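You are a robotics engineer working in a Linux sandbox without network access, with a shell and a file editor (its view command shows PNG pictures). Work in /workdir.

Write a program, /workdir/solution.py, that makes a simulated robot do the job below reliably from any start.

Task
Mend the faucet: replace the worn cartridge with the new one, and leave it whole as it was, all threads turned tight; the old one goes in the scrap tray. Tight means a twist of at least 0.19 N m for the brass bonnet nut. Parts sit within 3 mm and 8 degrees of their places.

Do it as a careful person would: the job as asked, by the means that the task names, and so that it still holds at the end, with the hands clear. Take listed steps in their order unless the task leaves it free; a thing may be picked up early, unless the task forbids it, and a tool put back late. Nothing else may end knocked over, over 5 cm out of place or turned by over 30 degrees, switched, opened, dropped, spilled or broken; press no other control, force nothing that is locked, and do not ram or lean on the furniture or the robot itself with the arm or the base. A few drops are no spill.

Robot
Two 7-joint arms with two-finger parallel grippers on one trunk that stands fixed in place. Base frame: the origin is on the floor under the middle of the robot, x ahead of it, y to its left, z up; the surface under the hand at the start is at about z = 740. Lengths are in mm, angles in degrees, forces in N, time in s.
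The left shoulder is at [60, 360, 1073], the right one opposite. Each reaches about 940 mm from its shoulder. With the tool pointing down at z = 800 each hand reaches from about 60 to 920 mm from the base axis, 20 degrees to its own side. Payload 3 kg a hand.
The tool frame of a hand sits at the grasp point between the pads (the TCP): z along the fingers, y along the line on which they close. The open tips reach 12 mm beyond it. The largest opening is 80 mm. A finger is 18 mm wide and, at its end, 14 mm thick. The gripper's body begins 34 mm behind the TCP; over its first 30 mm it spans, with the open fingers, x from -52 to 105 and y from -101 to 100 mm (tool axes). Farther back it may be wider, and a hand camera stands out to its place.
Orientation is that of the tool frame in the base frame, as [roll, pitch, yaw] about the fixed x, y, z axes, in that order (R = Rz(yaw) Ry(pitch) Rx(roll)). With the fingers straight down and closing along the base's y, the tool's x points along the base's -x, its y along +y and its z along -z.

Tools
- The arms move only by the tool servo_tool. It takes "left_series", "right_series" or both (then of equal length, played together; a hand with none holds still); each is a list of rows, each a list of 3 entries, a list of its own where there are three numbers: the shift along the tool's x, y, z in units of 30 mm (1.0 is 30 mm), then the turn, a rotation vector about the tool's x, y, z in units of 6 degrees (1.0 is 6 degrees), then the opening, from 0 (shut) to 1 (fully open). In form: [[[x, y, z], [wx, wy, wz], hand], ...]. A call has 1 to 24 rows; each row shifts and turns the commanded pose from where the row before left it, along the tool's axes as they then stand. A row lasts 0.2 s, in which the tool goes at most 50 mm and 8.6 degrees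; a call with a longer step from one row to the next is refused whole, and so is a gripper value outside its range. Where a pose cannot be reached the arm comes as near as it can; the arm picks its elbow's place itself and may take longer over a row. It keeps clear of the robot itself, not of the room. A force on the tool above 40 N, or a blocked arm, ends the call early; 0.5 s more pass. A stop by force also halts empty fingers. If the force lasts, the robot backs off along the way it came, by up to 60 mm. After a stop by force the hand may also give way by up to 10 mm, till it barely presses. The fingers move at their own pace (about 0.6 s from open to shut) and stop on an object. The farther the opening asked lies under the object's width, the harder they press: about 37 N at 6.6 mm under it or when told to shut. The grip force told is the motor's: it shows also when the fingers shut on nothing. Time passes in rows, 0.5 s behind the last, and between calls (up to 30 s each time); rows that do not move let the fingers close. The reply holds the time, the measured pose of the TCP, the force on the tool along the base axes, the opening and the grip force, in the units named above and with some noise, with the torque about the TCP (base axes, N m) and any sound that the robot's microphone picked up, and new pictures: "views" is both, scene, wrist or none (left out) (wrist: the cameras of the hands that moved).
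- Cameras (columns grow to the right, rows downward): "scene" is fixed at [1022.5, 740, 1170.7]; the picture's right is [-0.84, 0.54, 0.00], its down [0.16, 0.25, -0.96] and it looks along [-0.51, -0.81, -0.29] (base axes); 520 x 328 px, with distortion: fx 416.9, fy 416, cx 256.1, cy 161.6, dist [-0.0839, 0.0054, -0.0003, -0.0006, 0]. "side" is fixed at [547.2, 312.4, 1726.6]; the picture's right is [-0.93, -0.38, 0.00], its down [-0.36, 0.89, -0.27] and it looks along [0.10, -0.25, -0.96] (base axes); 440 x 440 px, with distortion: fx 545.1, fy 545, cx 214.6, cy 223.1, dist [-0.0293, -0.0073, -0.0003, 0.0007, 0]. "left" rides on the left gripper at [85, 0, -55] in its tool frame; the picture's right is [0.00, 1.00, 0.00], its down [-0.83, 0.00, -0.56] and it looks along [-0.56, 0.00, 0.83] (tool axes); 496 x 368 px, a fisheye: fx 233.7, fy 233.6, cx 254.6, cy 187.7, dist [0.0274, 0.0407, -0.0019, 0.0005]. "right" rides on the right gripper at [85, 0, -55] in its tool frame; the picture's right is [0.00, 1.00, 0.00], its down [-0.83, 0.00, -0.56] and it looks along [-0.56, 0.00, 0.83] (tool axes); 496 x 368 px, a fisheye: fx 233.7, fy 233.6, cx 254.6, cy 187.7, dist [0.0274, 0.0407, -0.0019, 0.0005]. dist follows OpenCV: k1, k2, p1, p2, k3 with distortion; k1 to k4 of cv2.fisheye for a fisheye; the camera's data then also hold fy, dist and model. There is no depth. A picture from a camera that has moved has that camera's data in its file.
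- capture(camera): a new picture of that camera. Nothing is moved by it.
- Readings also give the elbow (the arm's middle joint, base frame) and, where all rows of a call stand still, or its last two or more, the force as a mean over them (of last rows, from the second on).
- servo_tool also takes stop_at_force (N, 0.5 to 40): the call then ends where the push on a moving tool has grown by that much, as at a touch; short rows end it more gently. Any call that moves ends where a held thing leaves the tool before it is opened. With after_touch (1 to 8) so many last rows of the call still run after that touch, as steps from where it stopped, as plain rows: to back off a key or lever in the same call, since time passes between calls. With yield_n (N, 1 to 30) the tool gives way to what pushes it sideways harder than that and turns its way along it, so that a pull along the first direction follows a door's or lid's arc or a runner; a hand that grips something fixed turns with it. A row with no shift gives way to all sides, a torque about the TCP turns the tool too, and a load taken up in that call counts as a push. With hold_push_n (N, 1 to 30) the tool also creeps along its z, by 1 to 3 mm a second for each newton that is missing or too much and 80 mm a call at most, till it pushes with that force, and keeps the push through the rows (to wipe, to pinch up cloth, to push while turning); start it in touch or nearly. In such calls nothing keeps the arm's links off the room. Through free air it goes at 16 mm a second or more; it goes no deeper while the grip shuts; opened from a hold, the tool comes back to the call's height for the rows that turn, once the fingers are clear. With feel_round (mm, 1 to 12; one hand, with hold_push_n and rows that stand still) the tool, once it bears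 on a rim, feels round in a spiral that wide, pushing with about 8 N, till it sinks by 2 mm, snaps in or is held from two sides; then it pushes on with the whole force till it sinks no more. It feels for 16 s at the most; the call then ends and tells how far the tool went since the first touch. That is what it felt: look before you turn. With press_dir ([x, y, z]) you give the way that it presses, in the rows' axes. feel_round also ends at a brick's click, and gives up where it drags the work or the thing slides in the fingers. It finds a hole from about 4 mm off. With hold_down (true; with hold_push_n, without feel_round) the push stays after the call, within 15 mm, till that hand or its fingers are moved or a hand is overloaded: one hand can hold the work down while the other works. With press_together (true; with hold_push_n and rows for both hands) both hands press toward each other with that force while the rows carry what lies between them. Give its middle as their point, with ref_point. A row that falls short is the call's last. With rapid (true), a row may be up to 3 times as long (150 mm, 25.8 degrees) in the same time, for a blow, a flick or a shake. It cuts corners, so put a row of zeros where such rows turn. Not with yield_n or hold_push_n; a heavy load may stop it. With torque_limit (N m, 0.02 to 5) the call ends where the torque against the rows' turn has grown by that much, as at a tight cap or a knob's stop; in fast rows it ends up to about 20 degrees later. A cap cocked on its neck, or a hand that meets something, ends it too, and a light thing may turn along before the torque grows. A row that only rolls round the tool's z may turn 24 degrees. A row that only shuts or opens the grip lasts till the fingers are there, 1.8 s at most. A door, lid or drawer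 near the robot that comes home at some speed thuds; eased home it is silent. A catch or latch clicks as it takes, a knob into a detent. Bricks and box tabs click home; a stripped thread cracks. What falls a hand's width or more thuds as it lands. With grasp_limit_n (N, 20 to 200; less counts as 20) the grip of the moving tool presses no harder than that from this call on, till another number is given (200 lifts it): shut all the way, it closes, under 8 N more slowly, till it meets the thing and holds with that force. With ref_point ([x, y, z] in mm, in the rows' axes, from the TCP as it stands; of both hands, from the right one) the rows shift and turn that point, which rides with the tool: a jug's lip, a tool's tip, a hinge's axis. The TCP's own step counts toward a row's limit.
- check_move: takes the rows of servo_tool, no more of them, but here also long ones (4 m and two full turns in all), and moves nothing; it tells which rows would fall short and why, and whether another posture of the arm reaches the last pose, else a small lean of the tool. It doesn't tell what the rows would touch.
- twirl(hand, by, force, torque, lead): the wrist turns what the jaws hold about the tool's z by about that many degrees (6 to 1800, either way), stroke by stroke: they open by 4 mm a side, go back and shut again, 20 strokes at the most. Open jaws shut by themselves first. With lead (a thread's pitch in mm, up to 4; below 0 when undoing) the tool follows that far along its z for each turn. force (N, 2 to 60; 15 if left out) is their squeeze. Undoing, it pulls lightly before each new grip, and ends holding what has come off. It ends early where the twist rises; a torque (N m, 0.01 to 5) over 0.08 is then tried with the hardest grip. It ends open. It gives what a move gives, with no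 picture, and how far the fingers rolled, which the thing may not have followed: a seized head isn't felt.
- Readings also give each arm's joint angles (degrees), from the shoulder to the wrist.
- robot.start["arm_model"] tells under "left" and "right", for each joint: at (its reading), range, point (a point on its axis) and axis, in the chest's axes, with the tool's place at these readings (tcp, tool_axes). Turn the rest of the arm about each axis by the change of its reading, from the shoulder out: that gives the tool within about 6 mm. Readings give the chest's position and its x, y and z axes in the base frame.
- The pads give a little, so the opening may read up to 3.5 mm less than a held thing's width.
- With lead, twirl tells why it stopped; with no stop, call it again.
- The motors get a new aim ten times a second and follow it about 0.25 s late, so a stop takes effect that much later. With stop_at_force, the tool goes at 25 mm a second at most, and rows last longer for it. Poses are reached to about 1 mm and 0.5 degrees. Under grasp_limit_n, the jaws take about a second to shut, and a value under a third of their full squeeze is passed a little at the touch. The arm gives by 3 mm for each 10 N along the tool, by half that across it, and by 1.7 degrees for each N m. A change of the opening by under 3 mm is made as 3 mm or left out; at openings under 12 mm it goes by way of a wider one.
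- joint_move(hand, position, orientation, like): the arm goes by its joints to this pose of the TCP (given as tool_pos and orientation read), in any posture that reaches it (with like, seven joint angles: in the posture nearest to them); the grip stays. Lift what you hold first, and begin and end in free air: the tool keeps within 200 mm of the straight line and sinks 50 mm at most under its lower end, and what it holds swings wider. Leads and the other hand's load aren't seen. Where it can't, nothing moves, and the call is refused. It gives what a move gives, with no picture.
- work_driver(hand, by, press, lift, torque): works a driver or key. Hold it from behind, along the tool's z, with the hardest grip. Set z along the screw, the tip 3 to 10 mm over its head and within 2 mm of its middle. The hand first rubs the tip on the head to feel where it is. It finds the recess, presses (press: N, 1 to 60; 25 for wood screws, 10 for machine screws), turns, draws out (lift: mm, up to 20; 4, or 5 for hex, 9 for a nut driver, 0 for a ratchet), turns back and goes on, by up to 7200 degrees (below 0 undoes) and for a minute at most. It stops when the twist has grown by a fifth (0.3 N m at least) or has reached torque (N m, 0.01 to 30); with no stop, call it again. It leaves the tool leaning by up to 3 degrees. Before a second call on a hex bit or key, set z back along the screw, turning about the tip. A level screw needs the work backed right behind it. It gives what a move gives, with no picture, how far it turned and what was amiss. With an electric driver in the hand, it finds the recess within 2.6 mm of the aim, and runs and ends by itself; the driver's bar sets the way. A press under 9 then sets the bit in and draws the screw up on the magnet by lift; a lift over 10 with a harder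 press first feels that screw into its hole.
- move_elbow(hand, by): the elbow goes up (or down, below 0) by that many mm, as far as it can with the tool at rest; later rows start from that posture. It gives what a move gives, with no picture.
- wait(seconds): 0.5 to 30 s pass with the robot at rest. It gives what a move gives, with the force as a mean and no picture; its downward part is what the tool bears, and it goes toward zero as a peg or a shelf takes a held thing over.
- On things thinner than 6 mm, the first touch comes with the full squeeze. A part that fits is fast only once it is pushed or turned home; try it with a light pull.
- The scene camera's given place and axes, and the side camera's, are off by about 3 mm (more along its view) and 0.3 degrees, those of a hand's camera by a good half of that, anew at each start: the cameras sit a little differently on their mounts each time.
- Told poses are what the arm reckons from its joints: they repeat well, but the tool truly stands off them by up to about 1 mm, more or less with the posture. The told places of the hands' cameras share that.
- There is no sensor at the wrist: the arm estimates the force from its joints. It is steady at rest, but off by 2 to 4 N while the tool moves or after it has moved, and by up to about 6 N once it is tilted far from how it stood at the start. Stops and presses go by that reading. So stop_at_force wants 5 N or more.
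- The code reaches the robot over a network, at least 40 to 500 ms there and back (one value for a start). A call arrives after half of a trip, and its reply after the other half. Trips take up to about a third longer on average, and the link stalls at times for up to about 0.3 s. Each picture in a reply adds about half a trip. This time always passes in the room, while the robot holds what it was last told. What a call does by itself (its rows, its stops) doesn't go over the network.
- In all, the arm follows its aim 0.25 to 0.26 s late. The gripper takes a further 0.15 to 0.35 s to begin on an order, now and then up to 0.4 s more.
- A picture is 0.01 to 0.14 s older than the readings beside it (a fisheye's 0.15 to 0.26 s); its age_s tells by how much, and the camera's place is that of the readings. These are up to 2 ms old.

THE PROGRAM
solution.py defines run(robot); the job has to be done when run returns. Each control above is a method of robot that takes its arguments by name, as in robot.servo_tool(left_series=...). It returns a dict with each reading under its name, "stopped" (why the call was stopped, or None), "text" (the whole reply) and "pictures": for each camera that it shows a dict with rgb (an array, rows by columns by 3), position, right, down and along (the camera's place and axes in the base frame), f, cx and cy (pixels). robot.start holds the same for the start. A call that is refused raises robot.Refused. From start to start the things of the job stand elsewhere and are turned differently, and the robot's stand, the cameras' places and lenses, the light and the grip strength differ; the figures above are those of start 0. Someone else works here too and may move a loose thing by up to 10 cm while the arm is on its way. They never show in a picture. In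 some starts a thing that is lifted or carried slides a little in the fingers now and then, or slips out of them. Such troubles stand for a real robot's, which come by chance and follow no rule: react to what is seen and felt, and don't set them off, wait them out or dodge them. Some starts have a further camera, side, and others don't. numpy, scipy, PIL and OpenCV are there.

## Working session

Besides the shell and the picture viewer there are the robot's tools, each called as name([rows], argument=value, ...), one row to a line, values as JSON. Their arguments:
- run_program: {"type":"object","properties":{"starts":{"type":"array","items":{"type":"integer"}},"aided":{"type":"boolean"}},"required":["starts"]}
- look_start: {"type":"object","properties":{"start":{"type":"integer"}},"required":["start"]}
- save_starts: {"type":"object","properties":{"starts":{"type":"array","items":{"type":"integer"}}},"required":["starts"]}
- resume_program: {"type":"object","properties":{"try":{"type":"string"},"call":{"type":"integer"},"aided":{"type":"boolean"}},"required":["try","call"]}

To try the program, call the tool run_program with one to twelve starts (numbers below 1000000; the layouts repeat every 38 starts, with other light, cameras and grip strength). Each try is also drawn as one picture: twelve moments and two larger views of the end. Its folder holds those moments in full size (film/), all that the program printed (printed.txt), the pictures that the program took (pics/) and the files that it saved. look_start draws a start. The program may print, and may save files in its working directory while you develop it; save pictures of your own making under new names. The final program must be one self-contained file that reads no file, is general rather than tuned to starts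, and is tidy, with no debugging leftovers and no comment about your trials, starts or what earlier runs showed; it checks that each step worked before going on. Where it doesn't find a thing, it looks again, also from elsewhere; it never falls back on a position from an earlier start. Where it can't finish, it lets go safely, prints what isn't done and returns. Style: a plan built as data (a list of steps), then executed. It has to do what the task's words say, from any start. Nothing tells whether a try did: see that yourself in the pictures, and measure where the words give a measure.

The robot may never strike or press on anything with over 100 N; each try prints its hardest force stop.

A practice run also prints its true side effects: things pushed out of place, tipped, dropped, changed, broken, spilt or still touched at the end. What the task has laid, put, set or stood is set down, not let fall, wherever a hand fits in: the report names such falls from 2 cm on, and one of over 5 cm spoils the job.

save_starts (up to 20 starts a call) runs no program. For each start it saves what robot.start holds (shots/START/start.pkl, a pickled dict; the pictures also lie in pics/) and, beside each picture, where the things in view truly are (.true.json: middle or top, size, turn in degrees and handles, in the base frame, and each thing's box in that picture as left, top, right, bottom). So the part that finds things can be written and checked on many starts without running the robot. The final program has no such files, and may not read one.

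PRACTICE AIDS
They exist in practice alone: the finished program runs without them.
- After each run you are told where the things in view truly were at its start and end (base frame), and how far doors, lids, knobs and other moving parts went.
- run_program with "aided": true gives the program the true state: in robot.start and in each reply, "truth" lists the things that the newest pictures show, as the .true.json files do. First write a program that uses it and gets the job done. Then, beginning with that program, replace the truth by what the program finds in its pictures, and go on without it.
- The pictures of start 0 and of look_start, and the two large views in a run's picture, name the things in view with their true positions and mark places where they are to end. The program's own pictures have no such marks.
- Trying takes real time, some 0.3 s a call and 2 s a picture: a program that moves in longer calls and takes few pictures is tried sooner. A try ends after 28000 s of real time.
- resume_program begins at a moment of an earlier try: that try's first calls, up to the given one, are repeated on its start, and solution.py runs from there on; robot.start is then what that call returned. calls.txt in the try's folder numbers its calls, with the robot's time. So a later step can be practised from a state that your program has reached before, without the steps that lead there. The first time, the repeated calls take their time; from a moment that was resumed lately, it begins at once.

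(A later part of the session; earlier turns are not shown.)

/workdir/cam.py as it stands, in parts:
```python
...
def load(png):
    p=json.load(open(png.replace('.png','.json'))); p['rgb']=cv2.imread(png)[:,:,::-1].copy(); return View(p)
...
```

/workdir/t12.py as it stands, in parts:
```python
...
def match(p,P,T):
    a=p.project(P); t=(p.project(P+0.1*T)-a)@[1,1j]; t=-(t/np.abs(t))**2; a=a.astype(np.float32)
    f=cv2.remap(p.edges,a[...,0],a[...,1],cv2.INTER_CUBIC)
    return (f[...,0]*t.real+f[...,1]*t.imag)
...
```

```bash
cd /workdir && sed -n 1230,1665p dev/core.py
```

```text
                    break
        if not likely:
            raise Unseen(f"the {part.name} is not to be seen")
        return max(likely, key=lambda top: top[0])[1]

    def lose(self, part, why):
        self.missing[part] = self.bench.places.pop(part).foot
        raise Mishap(f"the {part.name} {why}")

    def sight(self, part, picture, half=8):
        """Where exactly the part's foot is, if the picture shows the part at its place."""
        place = self.bench.places[part]
        score, foot = find_standing(picture, part, grid(place.foot, half, 0.7))
        if score < FOUND or span(foot - place.foot) > half + 1:
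            return None
        if not self.bench.on_faucet(part):
            self.bench.places[part] = Place(foot, place.yaw)
        return foot

    def confirm(self, part, half):
        """Checks that the part under the hand stands within half of its place."""
        if self.sight(part, self.arm.look(), half) is None:
            self.lose(part, "is not where it should be")

    def read_yaw(self, part):
        """Finds out from above which way the lever or a cartridge is turned."""
        read, places = dot_scores if part is LEVER else rib_scores, self.bench.places
        for _ in range(3):
            before, scores = places[part].foot, []
            for picture in self.look_round(before, TRAVEL_Z, 0):
                self.bench.follow(picture)
                foot = self.sight(part, picture)
                if foot is not None:
                    scores.append(read(picture, foot, np.eye(3)))
            if not scores:
                self.lose(part, "is not where it should be")
            if span(places[part].foot - before) < 10:
                break
        places[part] = places[part]._replace(yaw=peak_yaw(sum(scores)))

    def inspect(self, picture):
        """Measures how the held part sits in the jaws; tells whether it shows near where it should."""
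        part, (tcp, axes) = self.hold.part, self.arm.measured()
        score, offset, pitch = find_held(picture, self.hold, tcp, axes)
        if score < FOUND:
            return False
        part_axes = axes * [-1, 1, -1] @ upright_axes(0.0, -pitch)
        dots = dot_scores(picture, tcp + part_axes @ offset, part_axes) if part is LEVER else 0
        yaw = peak_yaw(dots) - self.arm.heading if np.any(dots) else self.hold.yaw
        self.hold = self.hold._replace(offset=offset, pitch=pitch, yaw=yaw)
        return True

    # handling

    def grip(self, part):
        """Shuts the jaws on the part at whose place the hand is."""
        yaw = self.bench.places[part].yaw - self.arm.heading
        if part.jaw_step == 90:  # the jaws turn a square stem into line
            yaw = 90 * np.round(yaw / 90)
        hold = Hold(part, -part.grip * UP, self.arm.lean, yaw, part.width)
        self.arm.set_jaws(0)
        if not self.jaws_hold(hold):
            self.arm.set_jaws(jaw_opening(part))
            self.lose(part, "did not come between the jaws")
        del self.bench.places[part]
        self.hold = hold

    def release(self, foot=None):
        """Opens the jaws on the held part, which stands on that foot or else on the faucet."""
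        foot = at_height(self.bench.faucet.foot, self.held_foot()[2]) if foot is None else foot
        hold, self.hold = self.hold, None
        self.bench.places[hold.part] = Place(foot, self.arm.heading + hold.yaw)
        self.arm.set_jaws(hold.width + 16)

    def held_foot(self):
        tcp, axes = self.arm.measured()
        return tcp + axes * [-1, 1, -1] @ upright_axes(0.0, -self.hold.pitch) @ self.hold.offset

    def draw_out(self, part, pose):
        """Slides a part that was just gripped from under the spout, if it lay there."""
        way = self.bench.way_out(part, pose, self.arm.pos - 70 * self.arm.reckoned[1][:, 2])
        if way.any():
            self.go(self.arm.pos + 3 * UP)
            self.feel_way(self.arm.pos + way)

    def reach_into_faucet(self, part, heading):
        """Brings the open jaws round a part that is on the faucet."""
        arm, foot = self.arm, self.bench.places[part].foot
        self.rise()
        arm.opening = jaw_opening(part)
        self.go(at_height(foot, TRAVEL_Z), arm.mid_heading(foot), 0.0, turn=8.2)
        arm.lift_elbow()
        self.go(None, heading, turn=16)
        self.come_down((foot, heading, 0.0), foot[2] + part.grip + 6)
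        self.go(foot + part.grip * UP)

    def take_from_faucet(self, part):
        arm, (foot, yaw) = self.arm, self.bench.places[part]
        turns = arm.wrist_turn(foot, yaw + np.arange(0.0, 360.0, part.jaw_step))
        self.reach_into_faucet(part, arm.mid_heading(foot) + turns[np.abs(turns).argmin()])
        self.grip(part)
        self.go(arm.pos + 14 * UP, step=1.5, loaded=True)

    def take_from_bench(self, part):
        arm, bench = self.arm, self.bench

        def choose():
            for shifts_left in (2, 1, 0):
                if bench.places[part].yaw is None:
                    self.read_yaw(part)
                if not shifts_left or not bench.hemmed_in(part):
                    arm.opening = jaw_opening(part)
                    return bench.grasp_pose(part)
                self.shift(part)

        for _ in range(4):
            (tcp, heading, lean), _ = self.hover(choose)
            self.come_down((tcp, heading, lean), bench.places[part].foot[2] + part.height + 26)
            if not bench.follow(arm.look()):
                break
        else:
            raise Mishap("the things on the bench keep moving")
        place = bench.places[part]
        pose = at_height(place.foot, tcp[2]), heading, lean
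        bench.failed.append(heading)
        self.go(self.over(arm.pos[2], pose))
        self.come_down(pose, tcp[2])
        self.grip(part)
        bench.failed.clear()
        self.draw_out(part, standing(part, place))

    def take(self, part):
        """Has the part in the jaws, clear of the bench."""
        if self.hold and self.hold.part is not part:
            self.set_down(self.bench.parking_pose)
        if not self.hold:
            if self.bench.places[part].yaw is None and self.bench.on_faucet(part):
                self.read_yaw(part)
            if not self.bench.on_faucet(part):
                self.take_from_bench(part)
            elif part is NUT:
                self.unscrew(part)
            else:
                self.take_from_faucet(part)
        self.rise()

    def set_down(self, choose):
        """Stands the held part where choose says, and checks that it stays there."""
        part = self.hold.part
        for _ in range(3):
            before = self.hold
            pose, picture = self.hover(lambda: choose(self.hold))
            seen = self.inspect(picture)
            if seen and max(abs(self.hold.pitch - before.pitch), np.linalg.norm(self.hold.offset - before.offset)) < 3:
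                break
        self.come_down(pose, pose[0][2] + (6 if seen else 30))
        if not self.feel_way(self.over(pose[0][2] - 9, pose), step=2.0):
            self.bench.room[span(self.bench.spots - pose[0]) < 50] = 0
            raise Mishap(f"nothing bears the {part.name} there")
        self.release(self.bench.level(self.held_foot()))
        self.go(self.over(self.arm.pos[2] + 50), rest=1)
        self.confirm(part, 12)

    def start_afresh(self, part):
        """Stands the held part on the bench, where its yaw will be read anew."""
        self.set_down(self.bench.parking_pose)
        self.bench.places[part] = self.bench.places[part]._replace(yaw=None)

    def bring_to_faucet(self, part):
        """Holds the part upright over the faucet, turned as it has to go in."""
        arm, faucet = self.arm, self.bench.faucet
        for attempt in range(6):
            self.take(part)
            turn = arm.wrist_turn(faucet.foot, faucet.yaw - self.hold.yaw)
            if part.jaw_step == 15:
                turn = np.clip(turn, -WRIST_PLAY, WRIST_PLAY)
            heading = arm.mid_heading(faucet.foot) + turn
            tcp = faucet.foot - upright_axes(heading) @ self.hold.offset
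            spare = arm.spare_reach(at_height(tcp, part.seat + part.grip), tool_axes(heading, self.hold.pitch))
            if part.jaw_step == 90 and arm.reading("finger_gap") > part.width + 0.8:  # the jaws have its stem's corners
                self.start_afresh(part)
                continue
            if abs(turn) > WRIST_PLAY + 5 or abs(self.hold.pitch) > (9 if attempt < 2 else STEEP) or spare < -1:
                self.set_down(self.bench.parking_pose)
                continue
            self.go(at_height(tcp, TRAVEL_Z), heading, self.hold.pitch, rest=1)
            if not self.inspect(arm.look()):
                self.set_down(self.bench.parking_pose)
                continue
            skew = wrap(faucet.yaw - self.hold.yaw - heading) * (part.jaw_step > 15)
            if abs(skew) < 8 and abs(self.hold.pitch - arm.lean) < 3:
                self.go(None, heading + skew, self.hold.pitch)
                return
        raise Mishap(f"the {part.name} does not stay straight in the jaws")

    def lower_onto_faucet(self, part):
        """Lowers the part till it rests near its seat, feeling round where it catches."""
        arm = self.arm
        self.bring_to_faucet(part)

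        def tcp_for(foot_z):
            return at_height(self.bench.faucet.foot, foot_z) - upright_axes(arm.heading) @ self.hold.offset

        self.feel_way(tcp_for(part.entry + 4))
        for width in (3, 5):
            self.go(tcp_for(part.entry + 3))
            self.feel_way(tcp_for(part.seat - 6), step=2.5)
            if self.held_foot()[2] > part.seat + part.slack:
                arm.feel_round(8, width)
                self.feel_way(at_height(arm.pos, tcp_for(part.seat - 6)[2]), step=2.5)
            if self.held_foot()[2] < part.seat + part.slack:
                return
            self.go(at_height(arm.pos, tcp_for(part.entry + 6)[2]), step=5.0)
        if part.jaw_step > 15:
            self.start_afresh(part)
        raise Mishap(f"the {part.name} does not go onto the faucet")

    def push_home(self, part):
        """Pushes the held part down, harder each time, till it is in its seat; the dome snaps in there."""
        for force, step in ((part.push, 1.2), (FIRM_PUSH, 1.5), (FIRM_PUSH, 3.0)):
            self.go(self.arm.pos - (part.slack + force / 2) * UP, step=step, loaded=True, stop_at_force=force)
            home = self.held_foot()[2] < part.seat + 2.2
            if home and (part is not DOME or "snap" in self.arm.reply["text"]):
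                return
        if not home:
            raise Mishap(f"the {part.name} does not go home")

    def check_seated(self, part):
        """Lets go of the part on the faucet, and checks from above that it sits in its seat."""
        if self.hold:
            self.release()
        self.bench.places[part] = Place(self.bench.seat(part).foot, self.bench.places[part].yaw)
        self.go(at_height(self.arm.pos, min(self.arm.pos[2] + 50, TRAVEL_Z)), rest=1)
        self.confirm(part, 2.5)

    def tip(self, part, pose):
        """Grips a fallen part, turns it toward upright as far as the bench allows and lets it down."""
        arm, bench = self.arm, self.bench
        grasp, catch = bench.lying_grasp(part, pose)
        bench.failed.append(grasp[1])
        arm.opening = opening = min(catch.width + 16, 80)
        self.travel(grasp)
        self.come_down(grasp, grasp[0][2])
        gap = arm.set_jaws(0)
        if abs(gap - catch.width) > 7:
            arm.set_jaws(opening)
        else:
            self.hold = catch._replace(width=gap)
            bench.failed.clear()
            self.draw_out(part, pose)
            self.let_down()

    def let_down(self):
        """Lets a part that was gripped lying settle on free bench."""
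        self.rise()
        pose = self.hover(lambda: self.bench.tipping_pose(self.hold))[0]
        self.bench.failed.append(pose[1])
        self.come_down(pose, pose[0][2] + 6)
        self.feel_way(pose[0] - 5 * UP, step=1.5)
        self.bench.failed.clear()
        hold, self.hold = self.hold, None
        self.missing[hold.part] = self.arm.pos
        self.arm.set_jaws(min(hold.width + 12, 80))
        self.go(rest=5)
        self.go(self.arm.pos - 50 * self.arm.reckoned[1][:, 2], step=4.0, rest=4)

    def stand_up(self, part):
        """Finds a missing part, and tips it over till it stands on its foot."""
        for _ in range(8):
            middle, axes = pose = self.locate(part)
            self.missing[part] = middle
            if (abs(axes[2, 2]) if part is RING else axes[2, 2]) > UPRIGHT:
                foot = middle - middle_height(part) * UP
                foot[2] = next((z for z in (BENCH_Z, TRAY_Z, PLATE_Z) if abs(z - foot[2]) < 2.5), foot[2])
                self.bench.places[part] = Place(foot, None if part.jaw_step > 15 else 0.0)
                del self.missing[part]
                return
            self.tip(part, pose)
        raise Mishap(f"the {part.name} does not stand up")

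    def shift(self, part):
        """Moves a part that is hemmed in to free bench, by another grip than its usual one."""
        place = self.bench.places.pop(part)
        self.missing[part] = place.foot
        self.tip(part, standing(part, place))
        self.stand_up(part)

    # the steps

    def free_hand(self):
        """Lets go of a part that has slipped, was gripped lying or sits on the faucet."""
        hold = self.hold
        if hold and not self.jaws_hold(hold):
            self.missing[hold.part], self.hold = self.arm.pos, None
            self.arm.set_jaws(80)
        elif isinstance(hold, Catch):
            self.let_down()
        elif hold and span(self.held_foot() - self.bench.faucet.foot) < 15 and self.held_foot()[2] < hold.part.entry:
            self.release()

    def recover(self):
        """Has every part that was lost standing again."""
        self.free_hand()
        for part in list(self.missing):
            self.stand_up(part)

    def lay_aside(self, part):
        if self.hold or self.bench.on_faucet(part):
            self.take(part)
            self.set_down(self.bench.parking_pose)

    def scrap(self, part):
        self.take(part)
        self.set_down(self.bench.tray_pose)

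    def fit(self, part):
        self.lower_onto_faucet(part)
        if part.push:
            self.push_home(part)
        self.check_seated(part)

    def regrip(self, part, heading):
        """Turns the open jaws round the nut to that heading, and takes it again."""
        tcp = self.bench.places[part].foot + part.grip * UP
        self.go(tcp + 2 * UP, heading, turn=22)
        self.go(tcp)
        self.grip(part)

    def unscrew(self, part):
        """Turns the nut back stroke by stroke, till a light pull lifts it."""
        arm = self.arm
        middle = arm.mid_heading(self.bench.faucet.foot)
        self.reach_into_faucet(part, middle - 125)
        self.grip(part)
        for _ in range(10):
            self.go(arm.pos + 1.5 * UP, loaded=True)
            self.go(None, middle + 125, turn=16, loaded=True, torque_limit=1.0)
            height = arm.reading("tool_pos")[2]
            self.go(arm.pos + 4.5 * UP, step=1.5, rest=1, loaded=True)
            if arm.reading("tool_pos")[2] > height + 2.5:
                return
            self.go(arm.pos - 5 * UP, loaded=True)
            self.release()
            self.regrip(part, middle - 125)
        raise Mishap("the nut does not come off")

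    def ease_tight(self, last_heading):
        """Turns on in small steps while the nut resists; tells whether it took the full twist or all the jaws give."""
        twists = []
        while self.arm.heading > last_heading and (len(twists) < 3 or np.mean(twists[-4:]) > FREE_TWIST):
            self.go(None, self.arm.heading - 1.5, rest=1, loaded=True)
            twists.append(self.arm.twist())
            pushed_aside = span(self.arm.reading("wrist_force")) > 18  # the jaws ride over its corners
            if twists[-1] > FULL_TWIST or np.sum(np.array(twists) > TIGHT) > (5 if pushed_aside else 30):
                return True
        return False

    def tighten(self, part):
        """Screws the nut down stroke by stroke, till letting go shows that it took enough twist."""
        arm = self.arm
        middle = arm.mid_heading(self.bench.faucet.foot)
        if not self.bench.on_faucet(part):
            self.put_on(part)
        self.reach_into_faucet(part, middle + 125)
        self.grip(part)
        for _ in range(10):
            self.go(arm.pos - 1.5 * UP, loaded=True)
            full = False
            while arm.heading > middle - 120 and not full:
                resisted = self.go(None, max(arm.heading - 130, middle - 125), turn=5.5, loaded=True, torque_limit=0.2)
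                full = resisted and self.ease_tight(middle - WRIST_PLAY)
            twist = arm.twist()
            self.release()
            if full and twist - arm.twist() > TIGHT:
                return self.check_seated(part)
            self.regrip(part, middle + 125)
        raise Mishap("the nut does not get tight")

    def put_on(self, part):
        self.lower_onto_faucet(part)
        self.release()

    def withdraw(self):
        self.rise()
        self.go(self.arm.nearest_reachable(at_height(self.arm.pos, HIGH_Z), 30))

    def let_go_safely(self):
        self.free_hand()
        if self.hold:
            self.set_down(self.bench.parking_pose)
        if self.bench:
            self.withdraw()


PLAN = [
    ("find the faucet, the tray and the new cartridge", Job.survey),
    ("take off the lever", Job.lay_aside, LEVER),
    ("take off the dome", Job.lay_aside, DOME),
    ("unscrew the nut", Job.lay_aside, NUT),
    ("take off the ring", Job.lay_aside, RING),
    ("put the worn cartridge in the tray", Job.scrap, WORN),
    ("push in the new cartridge", Job.fit, NEW),
    ("put the ring back", Job.fit, RING),
    ("put the nut back", Job.put_on, NUT),
    ("tighten the nut", Job.tighten, NUT),
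    ("push the dome back on", Job.fit, DOME),
    ("push the lever back on", Job.fit, LEVER),
    ("take the hand away", Job.withdraw),
]


def carry_out(job, robot, words, step, *parts):
    """Tries a step till it works or patience runs out; tells whether it worked."""
    patience = 7
    while patience > 0:
        try:
            job.recover()
            step(job, *parts)
            return True
        except (Mishap, robot.Refused) as mishap:
            print(f"While trying to {words}: {mishap}.")
            patience -= 3 if isinstance(mishap, Unseen) else 1
    return False


def run(robot):
    job = Job(robot)
    for index, entry in enumerate(PLAN):
        if not carry_out(job, robot, *entry):
            try:
                job.let_go_safely()
            except (Mishap, robot.Refused) as mishap:
                print(f"While letting go: {mishap}.")
            print("Not done:", "; ".join(words for words, *_ in PLAN[index:]) + ".")
            return
    print("The faucet is mended.")
```

```bash
cd /workdir && cat t72.py && cat dev/scatter.py && cat dev/slipper.py && ls runs | tail -60
```

```text
import sys; sys.path.insert(0,'dev')
from raw import *
for name in sys.argv[1:]:
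    R=Raw(name); T={int(l.split()[0]):(float(l.split()[1]),l.split()[3]) for l in open(R.d+'/calls.txt') if l[0].isdigit()}
    P=[R.pic(c) for c in R.calls]
    # a search = four pictures on a circle of 45 mm
    for i in range(11,len(P)-3):
        q=np.array([p.tool[0] for p in P[i:i+4]]); c=q.mean(0); r=C.span(q-c)
        if np.all(np.abs(r-45)<14) and P[i+3].n-P[i].n==6:
            print(name,'search at call',P[i].n,'round',np.round(c),'| before:',[(p.n,np.round(p.tool[0]).astype(int).tolist()) for p in P[i-2:i]])
            print('    ',[(n,round(T[n][0]-T[n-1][0],1),T[n][1][:5]) for n in range(P[i].n-9,P[i].n)]); break
"""Dev test: how far a part goes when the jaws open in mid-carry, by height and speed."""
import numpy as np, core as C, wrap as W
NAMES={'lever':'faucet lever','dome':'chrome dome','nut':'brass bonnet nut','ring':'limit ring','new cartridge':'new cartridge','worn cartridge':'worn cartridge'}
COND={'hi-fast':(None,35,7.5),'hi-slow':(None,10,2.),'hi-still':(None,0,0),'mid-fast':(835,35,7.5),'mid-slow':(835,10,2.),'lo-fast':(790,35,7.5),'lo-slow':(790,10,2.)}
def truth(job,part):
    for t in job.arm.reply.get('truth') or []:
        if t['name']==NAMES[part.name] and 'centre' in t: return t
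def trial(job,part):
    arm,b=job.arm,job.bench; rng=W.LOG.setdefault('rng',np.random.default_rng(int(abs(b.faucet.foot[0]*1e4+b.tray.foot[0]*77))))
    for k in range(5):
        job.take(part); name=rng.choice(list(COND)); foot,step,turn=COND[name]
        tcp,h,l=b.parking_pose(job.hold._replace(pitch=0.)); z=935. if foot is None else foot+part.grip
        way=C.unit((tcp-b.faucet.foot)*[1,1,0])
        if foot==790: way=C.along(C.bearing(way)+90)
        P=C.at_height(tcp,z); sign=np.sign(arm.wrist_turn(tcp,h))
        n=3; A=P-way*step*(n-1)*(0.5 if foot else 1); hA=h-sign*turn*(n-1)
        shape=C.upright_shape(part); pts=np.array([A+way*step*i for i in range(n+2)]); hs=hA+sign*turn*np.arange(n+2)
        if b.clearance(part,shape,pts,hs,hs*0,b.obstacles(part,False)).min()<3 or arm.spare_reach(pts).min()<2: name='hi-'+name.split('-')[1]; A[2]=935.
        try:
            job.go(C.at_height(A,935),hA,0.); job.go(A,rest=1)
        except C.Mishap as e: C.print('skip',e); job.recover(); continue
        gap=float(arm.reading('finger_gap')+3.5); rows=[]
        for i in range(1,n+2):
            if i==1: arm.opening=0
            if i==2: arm.opening=gap
            rows.append(arm.row_to(np.array([*(A+way*step*i),hA+sign*turn*i,0.])))
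        job.hold=None; arm.servo(rows); at=A+way*step*(n-1); arm.aim_here(); arm.set_jaws(80); job.go(C.at_height(arm.pos,1000)); job.go(rest=8); arm.look(); t=truth(job,part)
        if not t: job.go(None,arm.heading-sign*120); arm.look(); t=truth(job,part)
        if not t or t['centre'][2]<700: C.print('DROP',part.name,name,'floor'); return
        c=np.array(t['centre'],float); foot_=c-(25+10)*C.along(t['yaw']+180)*(part is C.LEVER)
        C.print('DROP',part.name,name,int(C.span(foot_-at)),'tilt',t.get('tilt'))
        if (t.get('tilt') or 0)>12 and not (part is C.RING and t['tilt']>170): b.room=np.minimum(b.room,C.span(b.spots-c)-45); return
        b.places[part]=C.Place(b.level(foot_),t['yaw']+180.); job.rise(); arm.move(C.at_height(arm.pos,935))
def step(job,part):
    try: trial(job,part)
    except C.Mishap as e: C.print('gave up',part.name,e); job.missing.clear(); job.hold=None; job.arm.set_jaws(80)
def run(robot):
    W.run(robot,steps=1,extra=[('x',step,p) for p in (C.LEVER,C.DOME,C.NUT,C.RING,C.WORN)])
"""Dev test: the harness opens the jaws a little in mid-carry, to practise the recovery."""
import numpy as np, core as C, wrap as W
NAMES={'lever':'faucet lever','dome':'chrome dome','nut':'brass bonnet nut','ring':'limit ring','new cartridge':'new cartridge','worn cartridge':'worn cartridge'}
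class Floor(BaseException): pass
def run(robot,share=0.45,seed=0,**k):
    rng=np.random.default_rng(seed+int(abs(robot.start['left_tool_pos'][0]*10+robot.start['pictures']['left']['rgb'].mean()*1000)))
    servo=C.Arm.servo; S={'due':None,'done':set(),'thuds':0}; grip=C.Job.grip; loc=C.Job.locate
    def g(job,part):
        key=part,job.bench.on_faucet(part); grip(job,part); S['due']=None
        if key not in S['done']:
            S['done'].add(key)
            if rng.random()<share: S['due']=int(rng.choice([rng.integers(0,5),rng.integers(0,5),rng.integers(3,18)])); S['part']=part
    def g2(job,part):
        if part is C.NUT and S['due'] is not None and S['part'] is part and job.bench.on_faucet(part): return grip(job,part)
        return g(job,part)
    C.Job.grip=g2
    def s(arm,rows,**o):
        job=W.LOG.get('job'); free=job and isinstance(job.hold,C.Hold) and job.hold.part is S.get('part') and not o and (arm.pos[2]>900 or arm.reading('tool_pos')[2]>900)
        if free and S['due'] is not None:
            if S['due']>=len(rows): S['due']-=len(rows)
            else:
                n=S['due']; S['due']=None; gap=(arm.reading('finger_gap')+3.5)/80
                rows=[r if i<n else [r[0],r[1],float(gap)] for i,r in enumerate(rows[:n+3])]
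                rows+=[[*C.STILL,float(gap)]]*max(n+3-len(rows),0)
                servo(arm,rows[-24:] if len(rows)<=24 else rows[:24]); heard=arm.reply['text'].count('thud'); arm.aim_here(); arm.reply['stopped']=None
                pos=arm.pos.copy(); arm.set_jaws(0); heard+=arm.reply['text'].count('thud')
                S['at']=pos; C.print('SLIP',S['part'].name,np.round(pos),'inland',int(job.bench.read_map(job.bench.inland,pos[None])[0]),'thuds',heard)
                raise C.Mishap('slip')
        return servo(arm,rows,**o)
    C.Arm.servo=s
    def l(job,part):
        look=job.look_round; seen=[]
        def lr(*a):
            n=len(W.LOG['calls']); r=look(*a)
            ts=[t for c in W.LOG['calls'][n:] for t in c[2].get('truth') or [] if t['name']==NAMES[part.name] and 'centre' in t]
            if ts: seen.append(ts[-1]); W.note(f"TRUTH {part.name} {ts[-1]['centre']} tilt {ts[-1].get('tilt')}")
            if ts and ts[-1]['centre'][2]<700: C.print('FLOOR',part.name); raise Floor
            return r
        job.look_round=lr
        try: r=loc(job,part)
        finally: del job.look_round
        if 'at' in S: C.print('  rests',int(C.span(r.middle-S.pop('at'))),'mm off, tilt',int(np.degrees(np.arccos(r.axes[2,2]))),'z',int(r.middle[2]))
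        if seen and C.span(np.array(seen[-1]['centre'])-r.middle)>(45 if part is C.LEVER else 15): C.print('  FALSE',seen[-1]['centre'],np.round(r.middle))
        return r
    C.Job.locate=l
    try: W.run(robot,**k)
    except Floor: pass
066_start11
066_start16
066_start19
067_start10
067_start14
067_start2
067_start3
068_start144
068_start145
068_start146
068_start147
068_start148
068_start149
068_start150
068_start151
068_start152
068_start153
068_start154
068_start155
069_start144
069_start150
069_start152
069_start4
069_start6
069_start8
070_start10
070_start13
070_start14
070_start15
071_start6
072_start150
073_start1
073_start17
073_start18
073_start20
073_start22
073_start24
073_start3
073_start9
074_start21
074_start23
074_start25
074_start26
074_start27
074_start28
074_start29
074_start30
075_start30
076_start156
076_start157
076_start158
076_start159
076_start160
076_start161
076_start162
076_start163
076_start164
076_start165
076_start166
076_start167
```

```bash
cd /workdir && cat t65.py && cat dev/wrap.py && cat tr.sh && ls runs/076_start163 && head -c 1500 runs/076_start163/calls.txt && cat runs/076_start163/printed.txt
```

```text
"""Where the four parts would be parked on logged benches."""
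import sys,glob,re,pickle,copy; sys.path.insert(0,'dev')
import numpy as np
import core as C
from an import U
P={p.name:p for p in vars(C).values() if isinstance(p,C.Part)}
def benches():
    seen=set()
    for f in sorted(glob.glob('runs/0[567]*/log.pkl'),reverse=True):
        try: L=U(open(f,'rb')).load()
        except Exception as e: continue
        st=int(re.search(r'start(\d+)',f).group(1))
        sn=[s for s in L['snaps'] if s[1]=='take off the lever']
        if not sn or 'inland' not in sn[0][2]['bench'] or 'base' in L or st%38 in seen: continue
        S=sn[0][2]; seen.add(st%38)
        arm=C.Arm.__new__(C.Arm); vars(arm).update(S['arm']); b=C.Bench.__new__(C.Bench); vars(b).update(S['bench'],arm=arm); b.places={P[k]:v for k,v in b.places.items()}; b.failed=[]
        if b.spots.ndim==2: n=int(len(b.spots)**.5+.5); b.spots=b.spots.reshape(n,n,3); b.room=b.room.reshape(n,n); b.inland=b.inland.reshape(n,n)
        yield st,b
def park(b):
    out=[]; arm=b.arm
    for part in (C.LEVER,C.DOME,C.NUT,C.RING):
        foot,yaw=b.places.pop(part); turns=arm.wrist_turn(foot,yaw+np.arange(0,360,part.jaw_step)); arm.heading=arm.mid_heading(foot)+turns[np.abs(turns).argmin()]
        hold=C.Hold(part,-part.grip*C.UP,0.,yaw-arm.heading,part.width); tcp,h,l=b.parking_pose(hold); b.places[part]=C.Place(C.at_height(tcp,740),h+hold.yaw)
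        out.append((b.read_map(b.inland,tcp[None])[0],b.read_map(b.room,tcp[None])[0],C.span(tcp-foot)))
    return np.array(out)
if __name__=='__main__':
    def variant(w):
        def free_spots(self, part, radius):
            away = C.span(self.spots - self.faucet.foot)
            apart = np.min([C.span(self.spots - place.foot) for place in self.places.values()], 0, initial=90)
            merit = 7 * np.sqrt(np.clip(self.room - radius, 0, 40)) + apart / 2 - away / 12
            merit += np.minimum(self.inland, 160) / 3 * w[part.name]
            free = (self.room > radius + 10) & (away > 100) & (away < 300) & ~C.inside(self.spots, self.tray, C.TRAY_HALF)
            return self.spots[free], merit[free]
        C.Bench.free_spots=free_spots
    B=list(benches()); print(len(B))
    for w in ((0,1,1,1),(1,1,1,1)):
        variant(dict(zip(('lever','dome','nut','ring'),w)))
        R=np.array([park(copy.deepcopy(b)) for st,b in B]); print(w,'inland mean',R[:,:,0].mean(0).round(),'p20',np.percentile(R[:,:,0],20,0).round(),'room',R[:,:,1].mean(0).round(),R[:,:,1].min(0).round(),'away',R[:,:,2].mean(0).round(),flush=True)
"""Development wrapper: records calls and traces the core."""
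import sys,pickle,time,traceback,functools,copy,glob
sys.path.insert(0,'/workdir/dev')
import numpy as np, core
np.set_printoptions(precision=2,suppress=True,linewidth=220)
LOG={'calls':[],'trace':[],'snaps':[]}; T=open('trace.txt','w') if __name__!='__main__' else None
def short(x):
    if isinstance(x,core.Part): return x.name
    if isinstance(x,core.Hold): return f'Hold({x.part.name},{x.offset},p{x.pitch:.1f},y{x.yaw:.1f})'
    if isinstance(x,core.Catch): return f'Catch({x.part.name},{x.pose.middle},up{x.pose.axes[:,2]},lean{x.lean:.0f},h{x.height:.1f},w{x.width:.1f})'
    if isinstance(x,core.Pose): return f'Pose({x.middle} tilt{np.degrees(np.arccos(x.axes[2,2])):.0f} top>{core.bearing(x.axes[:,2]):.0f} x{x.axes[:,0]})'
    if isinstance(x,list) and len(x) and isinstance(x[0],tuple): return ''
    if isinstance(x,core.Picture): return f'pic{getattr(x,"n","")}'
    if isinstance(x,(core.Job,core.Bench,core.Arm)) or callable(x): return ''
    if isinstance(x,np.ndarray): return str(x) if x.size<7 else f'arr{x.shape}'
    if isinstance(x,(float,np.floating)): return f'{x:.2f}'
    if isinstance(x,(tuple,list)): return '('+', '.join(map(short,x))+')'
    return str(x)
def note(s): T.write(f'[{len(LOG["calls"])}] {s}\n'); T.flush()
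class Proxy:
    def __init__(s,robot): s.r=robot; s.Refused=robot.Refused; s.start=robot.start; LOG['start']=robot.start
    def __getattr__(s,name):
        f=getattr(s.r,name)
        def call(**k):
            try: rep=f(**k)
            except s.r.Refused as e: LOG['calls'].append((name,k,{'refused':str(e)})); note(f'REFUSED {e}'); raise
            slim={a:b for a,b in rep.items() if a!='pictures'}; slim['pictures']={c:{a:b for a,b in p.items() if a!='rgb'} for c,p in rep.get('pictures',{}).items()}
            LOG['calls'].append((name,k,slim))
            if name in('move_elbow','check_move'): note(f"   {name} {rep.get(k.get('hand','')+'_elbow')} {rep['text'][:300] if name=='check_move' else rep[k['hand']+'_joint angles']}")
            if name=='servo_tool':
                side='left' if 'left_series' in k else 'right'; g=lambda n:rep[f'{side}_{n}']
                extra=[l for l in rep['text'].split('\n') if not l.startswith(('left','right','chest','time_s','stopped','truth'))]
                note(f"   mv{len(k[side+'_series'])} t{rep['time_s']} {g('tool_pos')} {g('orientation')} F{g('wrist_force')} Tz{g('torque')[2]} g{g('finger_gap')} { {a:b for a,b in k.items() if 'series' not in a} or ''} {'STOP '+rep['stopped'].replace('the force on the tool changed by as much as was asked','force').replace('the torque grew by the amount asked; the commanded pose is now the measured one','torque').replace('; the commanded pose now lies on the row'+chr(39)+'s line, as far along as the tool got','')[:200] if rep['stopped'] else ''} {extra or ''}{[(t['yaw'],t['centre'][2]) for t in rep.get('truth') or [] if 'nut' in t['name']] if 'job' in LOG and LOG['job'].hold and LOG['job'].hold.part is core.NUT else ''}")
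            return rep
        return call
def traced(owner,name,before=False):
    if not hasattr(owner,name): return
    f=getattr(owner,name)
    @functools.wraps(f)
    def g(*a,**k):
        if before: note(f'> {name} {short(a)}')
        t=time.process_time(); r=f(*a,**k); dt=time.process_time()-t
        if not before: note(f'{name} {short(a)} -> {short(r)}'+(f' {dt:.1f}s' if dt>0.5 else '')); LOG['trace'].append((len(LOG['calls']),name,[getattr(x,'n',x) if isinstance(x,core.Picture) else x for x in a if isinstance(x,(core.Part,core.Hold,core.Picture))],r))
        return r
    setattr(owner,name,g)
def snapshot(job,words):
    if not job.bench: return
    key=lambda d:{(k.name if isinstance(k,core.Part) else k):v for k,v in d.items()}
    bench={k:v for k,v in vars(job.bench).items() if k!='arm'}; bench['places']=key(bench['places'])
    arm={k:v for k,v in vars(job.arm).items() if k not in('robot',)}; arm['reply']={k:v for k,v in arm['reply'].items() if k!='pictures'}
    LOG['snaps'].append((len(LOG['calls']),words,copy.deepcopy(dict(bench=bench,arm=arm,hold=job.hold and (job.hold.part.name,*job.hold[1:]),missing={p.name:v for p,v in job.missing.items()}))))
class OldPart:
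    def __new__(cls,*a): return {p.name:p for p in vars(core).values() if isinstance(p,core.Part)}[a[0]]
class U(pickle.Unpickler):
    def find_class(s,m,n): return OldPart if n=='Part' else super().find_class(m,n)
def restore(robot,run,call):
    L=U(open(glob.glob(f'/workdir/runs/{run}/log.pkl')[0],'rb')).load(); n,words,S=[s for s in L['snaps'] if s[0]==call][0]
    LOG['calls']+=L['calls'][:call]; LOG['base']=(run,call)
    P={p.name:p for p in vars(core).values() if isinstance(p,core.Part)}
    arm=core.Arm.__new__(core.Arm); vars(arm).update(S['arm'],robot=robot); vars(arm).setdefault('body_views',[])
    if arm.camera.ndim==1: c=L['start']['pictures'][arm.side]; arm.camera=np.array([arm.camera,*(np.array([c[k] for k in core.CAMERA_POSE[1:]])@core.Rotation.from_euler('xyz',L['start'][arm.side+'_orientation'],degrees=True).as_matrix())])
    bench=core.Bench.__new__(core.Bench); vars(bench).update(S['bench'],arm=arm); bench.places={P[k]:v for k,v in bench.places.items()}; vars(bench).setdefault('failed',[]); vars(bench).setdefault('inland',bench.room*0+150)
    if bench.spots.ndim==2: n=int(len(bench.spots)**.5+.5); bench.spots=bench.spots.reshape(n,n,3); bench.room=bench.room.reshape(n,n); bench.inland=bench.inland.reshape(n,n)
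    return dict(arm=arm,bench=bench,hold=S['hold'] and core.Hold(P[S['hold'][0]],*S['hold'][1:]),missing={P[k]:v for k,v in dict(S['missing']).items()}),words
def install():
    look=core.Arm.look
    def look2(self): p=look(self); p.n=len(LOG['calls']); LOG.setdefault('mount',{})[p.n]=(self.side,self.mount.copy(),self.measured()); LOG['calls'][-1][2]['pictures'][self.side]['position']=p.told[0]; LOG['calls'][-1][2]['pictures'][self.side].update(zip(core.CAMERA_POSE[1:],p.told[1])); return p
    core.Arm.look=look2
    for n in ('find_standing','find_held','find_tray','find_faucet','measure_faucet','find_leaflet','peak_yaw','find_lying'): traced(core,n)
    for n in ('best_pose','follow','lying_grasp'): traced(core.Bench,n)
    for n in ('take','set_down','grip','release','locate','read_yaw','lower_onto_faucet','check_seated','stand_up','tip','let_down','shift'): traced(core.Job,n,True)
    ins=core.Job.inspect
    def ins2(self,*a): r=ins(self,*a); note(short(self.hold)); return r
    core.Job.inspect=ins2
    def pr(*a): s=' '.join(map(str,a)); note('PRINT '+s); s.endswith(': slip.') or print(f'[{len(LOG["calls"])}]',s.replace('While trying to ','').replace('; the commanded pose is now the measured one','')[:120])
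    core.print=pr
def run(robot,steps=None,extra=None,resume=None):
    install(); proxy=Proxy(robot); first=0; init=core.Job.__init__; core.PLAN[:]=core.PLAN[:steps]+(extra or [])
    if resume:
        state,words=restore(proxy,*resume); first=[w for w,*_ in core.PLAN].index(words)
        def init(self,r): vars(self).update(state)
    def init2(self,r): init(self,r); LOG['job']=self
    core.Job.__init__=init2
    def mark(words,step):
        def g(job,*a): note('STEP '+words); snapshot(job,words); return step(job,*a)
        return g
    core.PLAN[:]=[(w,mark(w,s),*p) for w,s,*p in core.PLAN[first:]]
    try: core.run(proxy)
    except Exception: note(traceback.format_exc()); print(traceback.format_exc()[-600:])
    finally:
        j=LOG.pop('job',None)
        if j and j.bench: LOG['bench']={k:v for k,v in vars(j.bench).items() if k!='arm'}; LOG['side']=j.arm.side
        pickle.dump(LOG,open('log.pkl','wb'))
def which(robot,*options):
    for run,call in options:
        rep=U(open(f'/workdir/runs/{run}/log.pkl','rb')).load()['calls'][call-1][2]
        if 'left_tool_pos' in rep:
            if all(np.allclose(rep[k],robot.start.get(k,0),atol=3) for k in ('left_tool_pos','right_tool_pos')): return run,call
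        elif all(c in robot.start['pictures'] and np.allclose(p['position'],robot.start['pictures'][c]['position'],atol=5) for c,p in rep['pictures'].items()): return run,call
    raise SystemExit('no resume point')
#!/bin/bash
# tr.sh run from to
awk -v a=$2 -v b=$3 '{n=substr($1,2)+0} n>=a && n<=b' /workdir/runs/$1/trace.txt | grep -v "find_tray\|follow (, pic[0-9]*) -> False" | grep -v "${4:-find_standing (pic[0-9]*, [a-z ]*, arr(13, 13, 3)) -> (0\.[4-9]}" | sed 's/, arr([0-9, ]*)//g; s/stop_at_force/saf/; s/stopped in row/row/; s/(right hand)//; s/(left hand)//; s/torque_limit/tl/' | cut -c1-200
calls.txt
film
film.png
pics
printed.txt
solution.py
1 1.0 s servo_tool
2 3.2 s servo_tool
3 4.0 s servo_tool
4 6.5 s servo_tool
5 6.6 s capture
6 11.0 s servo_tool
7 11.1 s capture
8 15.4 s servo_tool
9 15.6 s capture
10 17.9 s servo_tool
11 22.5 s servo_tool
12 23.4 s servo_tool
13 27.4 s servo_tool
14 27.6 s capture
15 29.6 s servo_tool
16 29.7 s capture
17 32.2 s servo_tool
18 32.4 s capture
19 34.9 s servo_tool
20 35.1 s capture
21 37.6 s servo_tool
22 37.8 s capture
23 40.3 s servo_tool
24 40.5 s capture
25 43.0 s servo_tool
26 43.2 s capture
27 49.7 s servo_tool
28 50.9 s move_elbow
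29 52.7 s servo_tool
30 53.9 s servo_tool
31 54.7 s servo_tool
32 56.5 s servo_tool
33 59.1 s servo_tool
34 60.1 s servo_tool
35 62.9 s servo_tool
36 63.0 s capture
37 65.7 s servo_tool
38 65.8 s capture
39 68.1 s servo_tool
40 73.4 s servo_tool
41 75.0 s servo_tool
42 76.2 s servo_tool
43 77.5 s servo_tool
44 77.6 s capture
45 79.2 s servo_tool
46 81.5 s servo_tool
47 82.8 s move_elbow
48 83.7 s servo_tool
49 84.9 s servo_tool
50 85.7 s servo_tool
51 87.6 s servo_tool
52 90.3 s servo_tool
53 91.6 s servo_tool
54 95.7 s servo_tool
55 95.8 s capture
56 98.8 s servo_tool
57 104.0 s servo_tool
58 105.9 s servo_tool
59 107.0 s servo_tool
60 108.2 s servo_tool
61 108.3 s capture
62 110.0 s servo_tool
63 113.0 s servo_tool
64 113.9 s move_elbow
65 116.2 s servo_tool
66 117.4 s servo_tool
67 118.4 s servo_tool
68 120.3 s servo_tool
69 121.1 s servo_tool
70 125.0 s servo_tool
71 126.4 s servo_tool
72 127.2 s servo_tool
73 128.4 s servo_tool
74 131.5 While trying to push the dome back on: the arm was stopped (stopped in row 5 (left hand): the held thing left the tool; the commanded pose is now the measured one).
While trying to push the dome back on: the arm was stopped (out of reach).
While trying to push the dome back on: there is no place for the dome within reach.
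While trying to push the dome back on: the arm was stopped (out of reach).
While trying to push the dome back on: there is no room for the hand with the dome.
While trying to push the dome back on: there is no room for the hand with the dome.
While trying to push the dome back on: the arm was stopped (out of reach).
Not done: push the dome back on; push the lever back on; take the hand away.
```

```bash
cd /workdir && grep -h "DROP" runs/*/printed.txt | sed 's/^\[[0-9]*\] //' | sort -k3,3 | awk '{print}' | python3 -c "
import sys,re,collections
D=collections.defaultdict(list)
for l in sys.stdin:
    m=re.match(r'DROP (.*) (\w+-\w+) (\S+)(?: tilt (\S+))?',l)
    if m: D[m[2]].append(m[1][:4]+':'+m[3]+('/'+m[4].split('.')[0] if m[4] else ''))
for k,v in sorted(D.items()): print(k,len(v),' '.join(sorted(v)))
"; echo; grep -H "left the tool\|slipped" runs/0[5-7]*/printed.txt | grep -v SLIP | sed 's/While trying to //; s/the arm was stopped (stopped in //; s/; the commanded.*//; s/printed.txt//' | cut -c1-150 | tail -50
```

```text
hi-fast 4 dome:2/0 dome:23/0 leve:51/174 nut:119/180
hi-slow 6 dome:13/0 leve:floor leve:floor ring:5/0 ring:7/0 worn:34/90
hi-still 6 dome:187/180 ring:1/0 ring:1/0 ring:1/0 ring:12/90 worn:81/90
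lo-fast 3 dome:22/0 ring:floor worn:floor
lo-slow 9 dome:1/0 dome:16/0 dome:18/0 dome:2/0 dome:3/0 ring:4/0 worn:19/0 worn:2/0 worn:6/0
mid-fast 5 dome:15/0 dome:67/0 nut:8/0 nut:floor ring:18/0
mid-slow 7 dome:0/0 dome:1/0 dome:3/0 leve:floor nut:33/90 ring:4/0 ring:7/0

runs/051_start40/:[104] unscrew the nut: row 3 (left hand): the held thing left the tool
runs/051_start40/:[127] unscrew the nut: row 6 (left hand): the held thing left the tool
runs/051_start40/:[152] unscrew the nut: row 8 (left hand): the held thing left the tool
runs/051_start73/:[163] push in the new cartridge: row 5 (right hand): the held thing left the tool
runs/051_start75/:[294] push the lever back on: row 5 (right hand): the held thing left the tool
runs/054_start76/:[165] push in the new cartridge: row 4 (right hand): the held thing left the tool
runs/059_start99/:[34] take off the lever: row 2 (left hand): the held thing left the tool
runs/060_start99/:[34] take off the lever: row 2 (left hand): the held thing left the tool
runs/061_start128/:take off the lever: row 6 (right hand): the held thing left the tool
runs/061_start129/:take off the dome: row 3 (right hand): the held thing left the tool
runs/062_start135/:take off the ring: row 23 (right hand): the held thing left the tool
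runs/062_start135/:put the ring back: row 4 (right hand): the held thing left the tool
runs/062_start136/:push in the new cartridge: row 3 (left hand): the held thing left the tool
runs/062_start141/:take off the dome: row 12 (right hand): the held thing left the tool
runs/065_start16/:[257] put the nut back: row 7 (right hand): the held thing left the tool
runs/065_start5/:[104] unscrew the nut: row 3 (left hand): the held thing left the tool
runs/066_start11/:[56] take off the dome: row 13 (left hand): the held thing left the tool
runs/066_start16/:[423] push the lever back on: row 4 (right hand): the held thing left the tool
runs/067_start10/:[173] push in the new cartridge: the new cartridge slipped out of the jaws.
runs/067_start2/:[134] take off the ring: row 22 (left hand): the held thing left the tool
runs/067_start3/:[403] push the lever back on: row 4 (left hand): the held thing left the tool
runs/068_start144/:take off the ring: the ring slipped out of the jaws.
runs/068_start144/:take off the ring: row 19 (right hand): the held thing left the tool
runs/068_start150/:take off the lever: row 2 (right hand): the held thing left the tool
runs/068_start152/:push the lever back on: row 4 (right hand): the held thing left the tool
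runs/068_start152/:push the lever back on: row 5 (right hand): the held thing left the tool
runs/068_start153/:unscrew the nut: row 20 (right hand): the held thing left the tool
runs/068_start155/:push in the new cartridge: row 4 (left hand): the held thing left the tool
runs/069_start6/:[51] take off the dome: row 3 (right hand): the held thing left the tool).
runs/070_start10/:[49] gave up dome row 3 (left hand): the held thing left the tool)
runs/073_start17/:[224] take off the dome: row 6 (right hand): the held thing left the tool).
runs/073_start3/:[391] push the lever back on: row 4 (left hand): the held thing left the tool).
runs/074_start25/:[122] unscrew the nut: row 3 (left hand): the held thing left the tool).
runs/076_start156/:push the lever back on: row 5 (right hand): the held thing left the tool
runs/076_start161/:unscrew the nut: row 4 (left hand): the held thing left the tool
runs/076_start163/:push the dome back on: row 5 (left hand): the held thing left the tool
runs/076_start165/:take off the lever: row 6 (right hand): the held thing left the tool
runs/076_start167/:take off the lever: row 1 (right hand): the held thing left the tool
runs/076_start167/:push in the new cartridge: row 4 (right hand): the held thing left the tool
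```

```bash
cd /workdir && grep -H "DROP" runs/*/printed.txt | grep -i "floor\|lever" ; ls shots | head -50 | tr '\n' ' '; python3 - <<'E'
import glob,json,collections
c=collections.Counter()
for f in glob.glob('shots/*/pics/*.true.json')+glob.glob('shots/*/*.true.json'):
    d=json.load(open(f))
    if isinstance(d,dict): d=d.get('things',d)
    for t in d: c[t['name'] if isinstance(t,dict) else t]+=1
print(c)
E
grep -H "follow (, pic[0-9]*) -> True" runs/0[5-7]*/trace.txt | wc -l; grep -l "follow (, pic[0-9]*) -> True" runs/0[5-7]*/trace.txt | wc -l; ls runs/0[5-7]*/trace.txt | wc -l
```

```text
runs/036_start9/printed.txt:[42] DROP lever lean -90.0 -> ([569.0, 31.0, 754.0], 174)
runs/037_start12/printed.txt:[43] DROP lever lean -135.0 -> ([570.0, -249.0, 754.0], 174)
runs/037_start21/printed.txt:[43] DROP lever lean -135.0 -> ([529.0, -17.0, 760.0], 0)
runs/037_start9/printed.txt:[43] DROP lever lean -135.0 -> ([592.0, -145.0, 758.0], 90)
runs/070_start10/printed.txt:[41] DROP lever hi-fast 51 tilt 174
runs/070_start13/printed.txt:[47] DROP lever hi-slow floor
runs/070_start14/printed.txt:[41] DROP lever mid-slow floor
runs/070_start15/printed.txt:[41] DROP lever hi-slow floor
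runs/070_start15/printed.txt:[178] DROP nut mid-fast floor
runs/070_start15/printed.txt:[195] DROP ring lo-fast floor
runs/070_start15/printed.txt:[212] DROP worn cartridge lo-fast floor
0 1 10 100 101 102 103 104 105 106 107 108 109 11 110 111 112 113 114 115 116 117 118 12 13 14 15 16 17 18 19 2 20 21 22 23 24 25 26 27 28 29 3 30 31 32 33 34 35 36 Counter({'scrap tray': 468, 'blue liner tile': 308, 'green tile': 272, 'new cartridge': 240, 'faucet lever': 240, 'chrome dome': 240, 'patterned tile': 192, 'long white tile': 112, 'faucet leaflet': 92, 'cover plate': 8})
17
11
86
```

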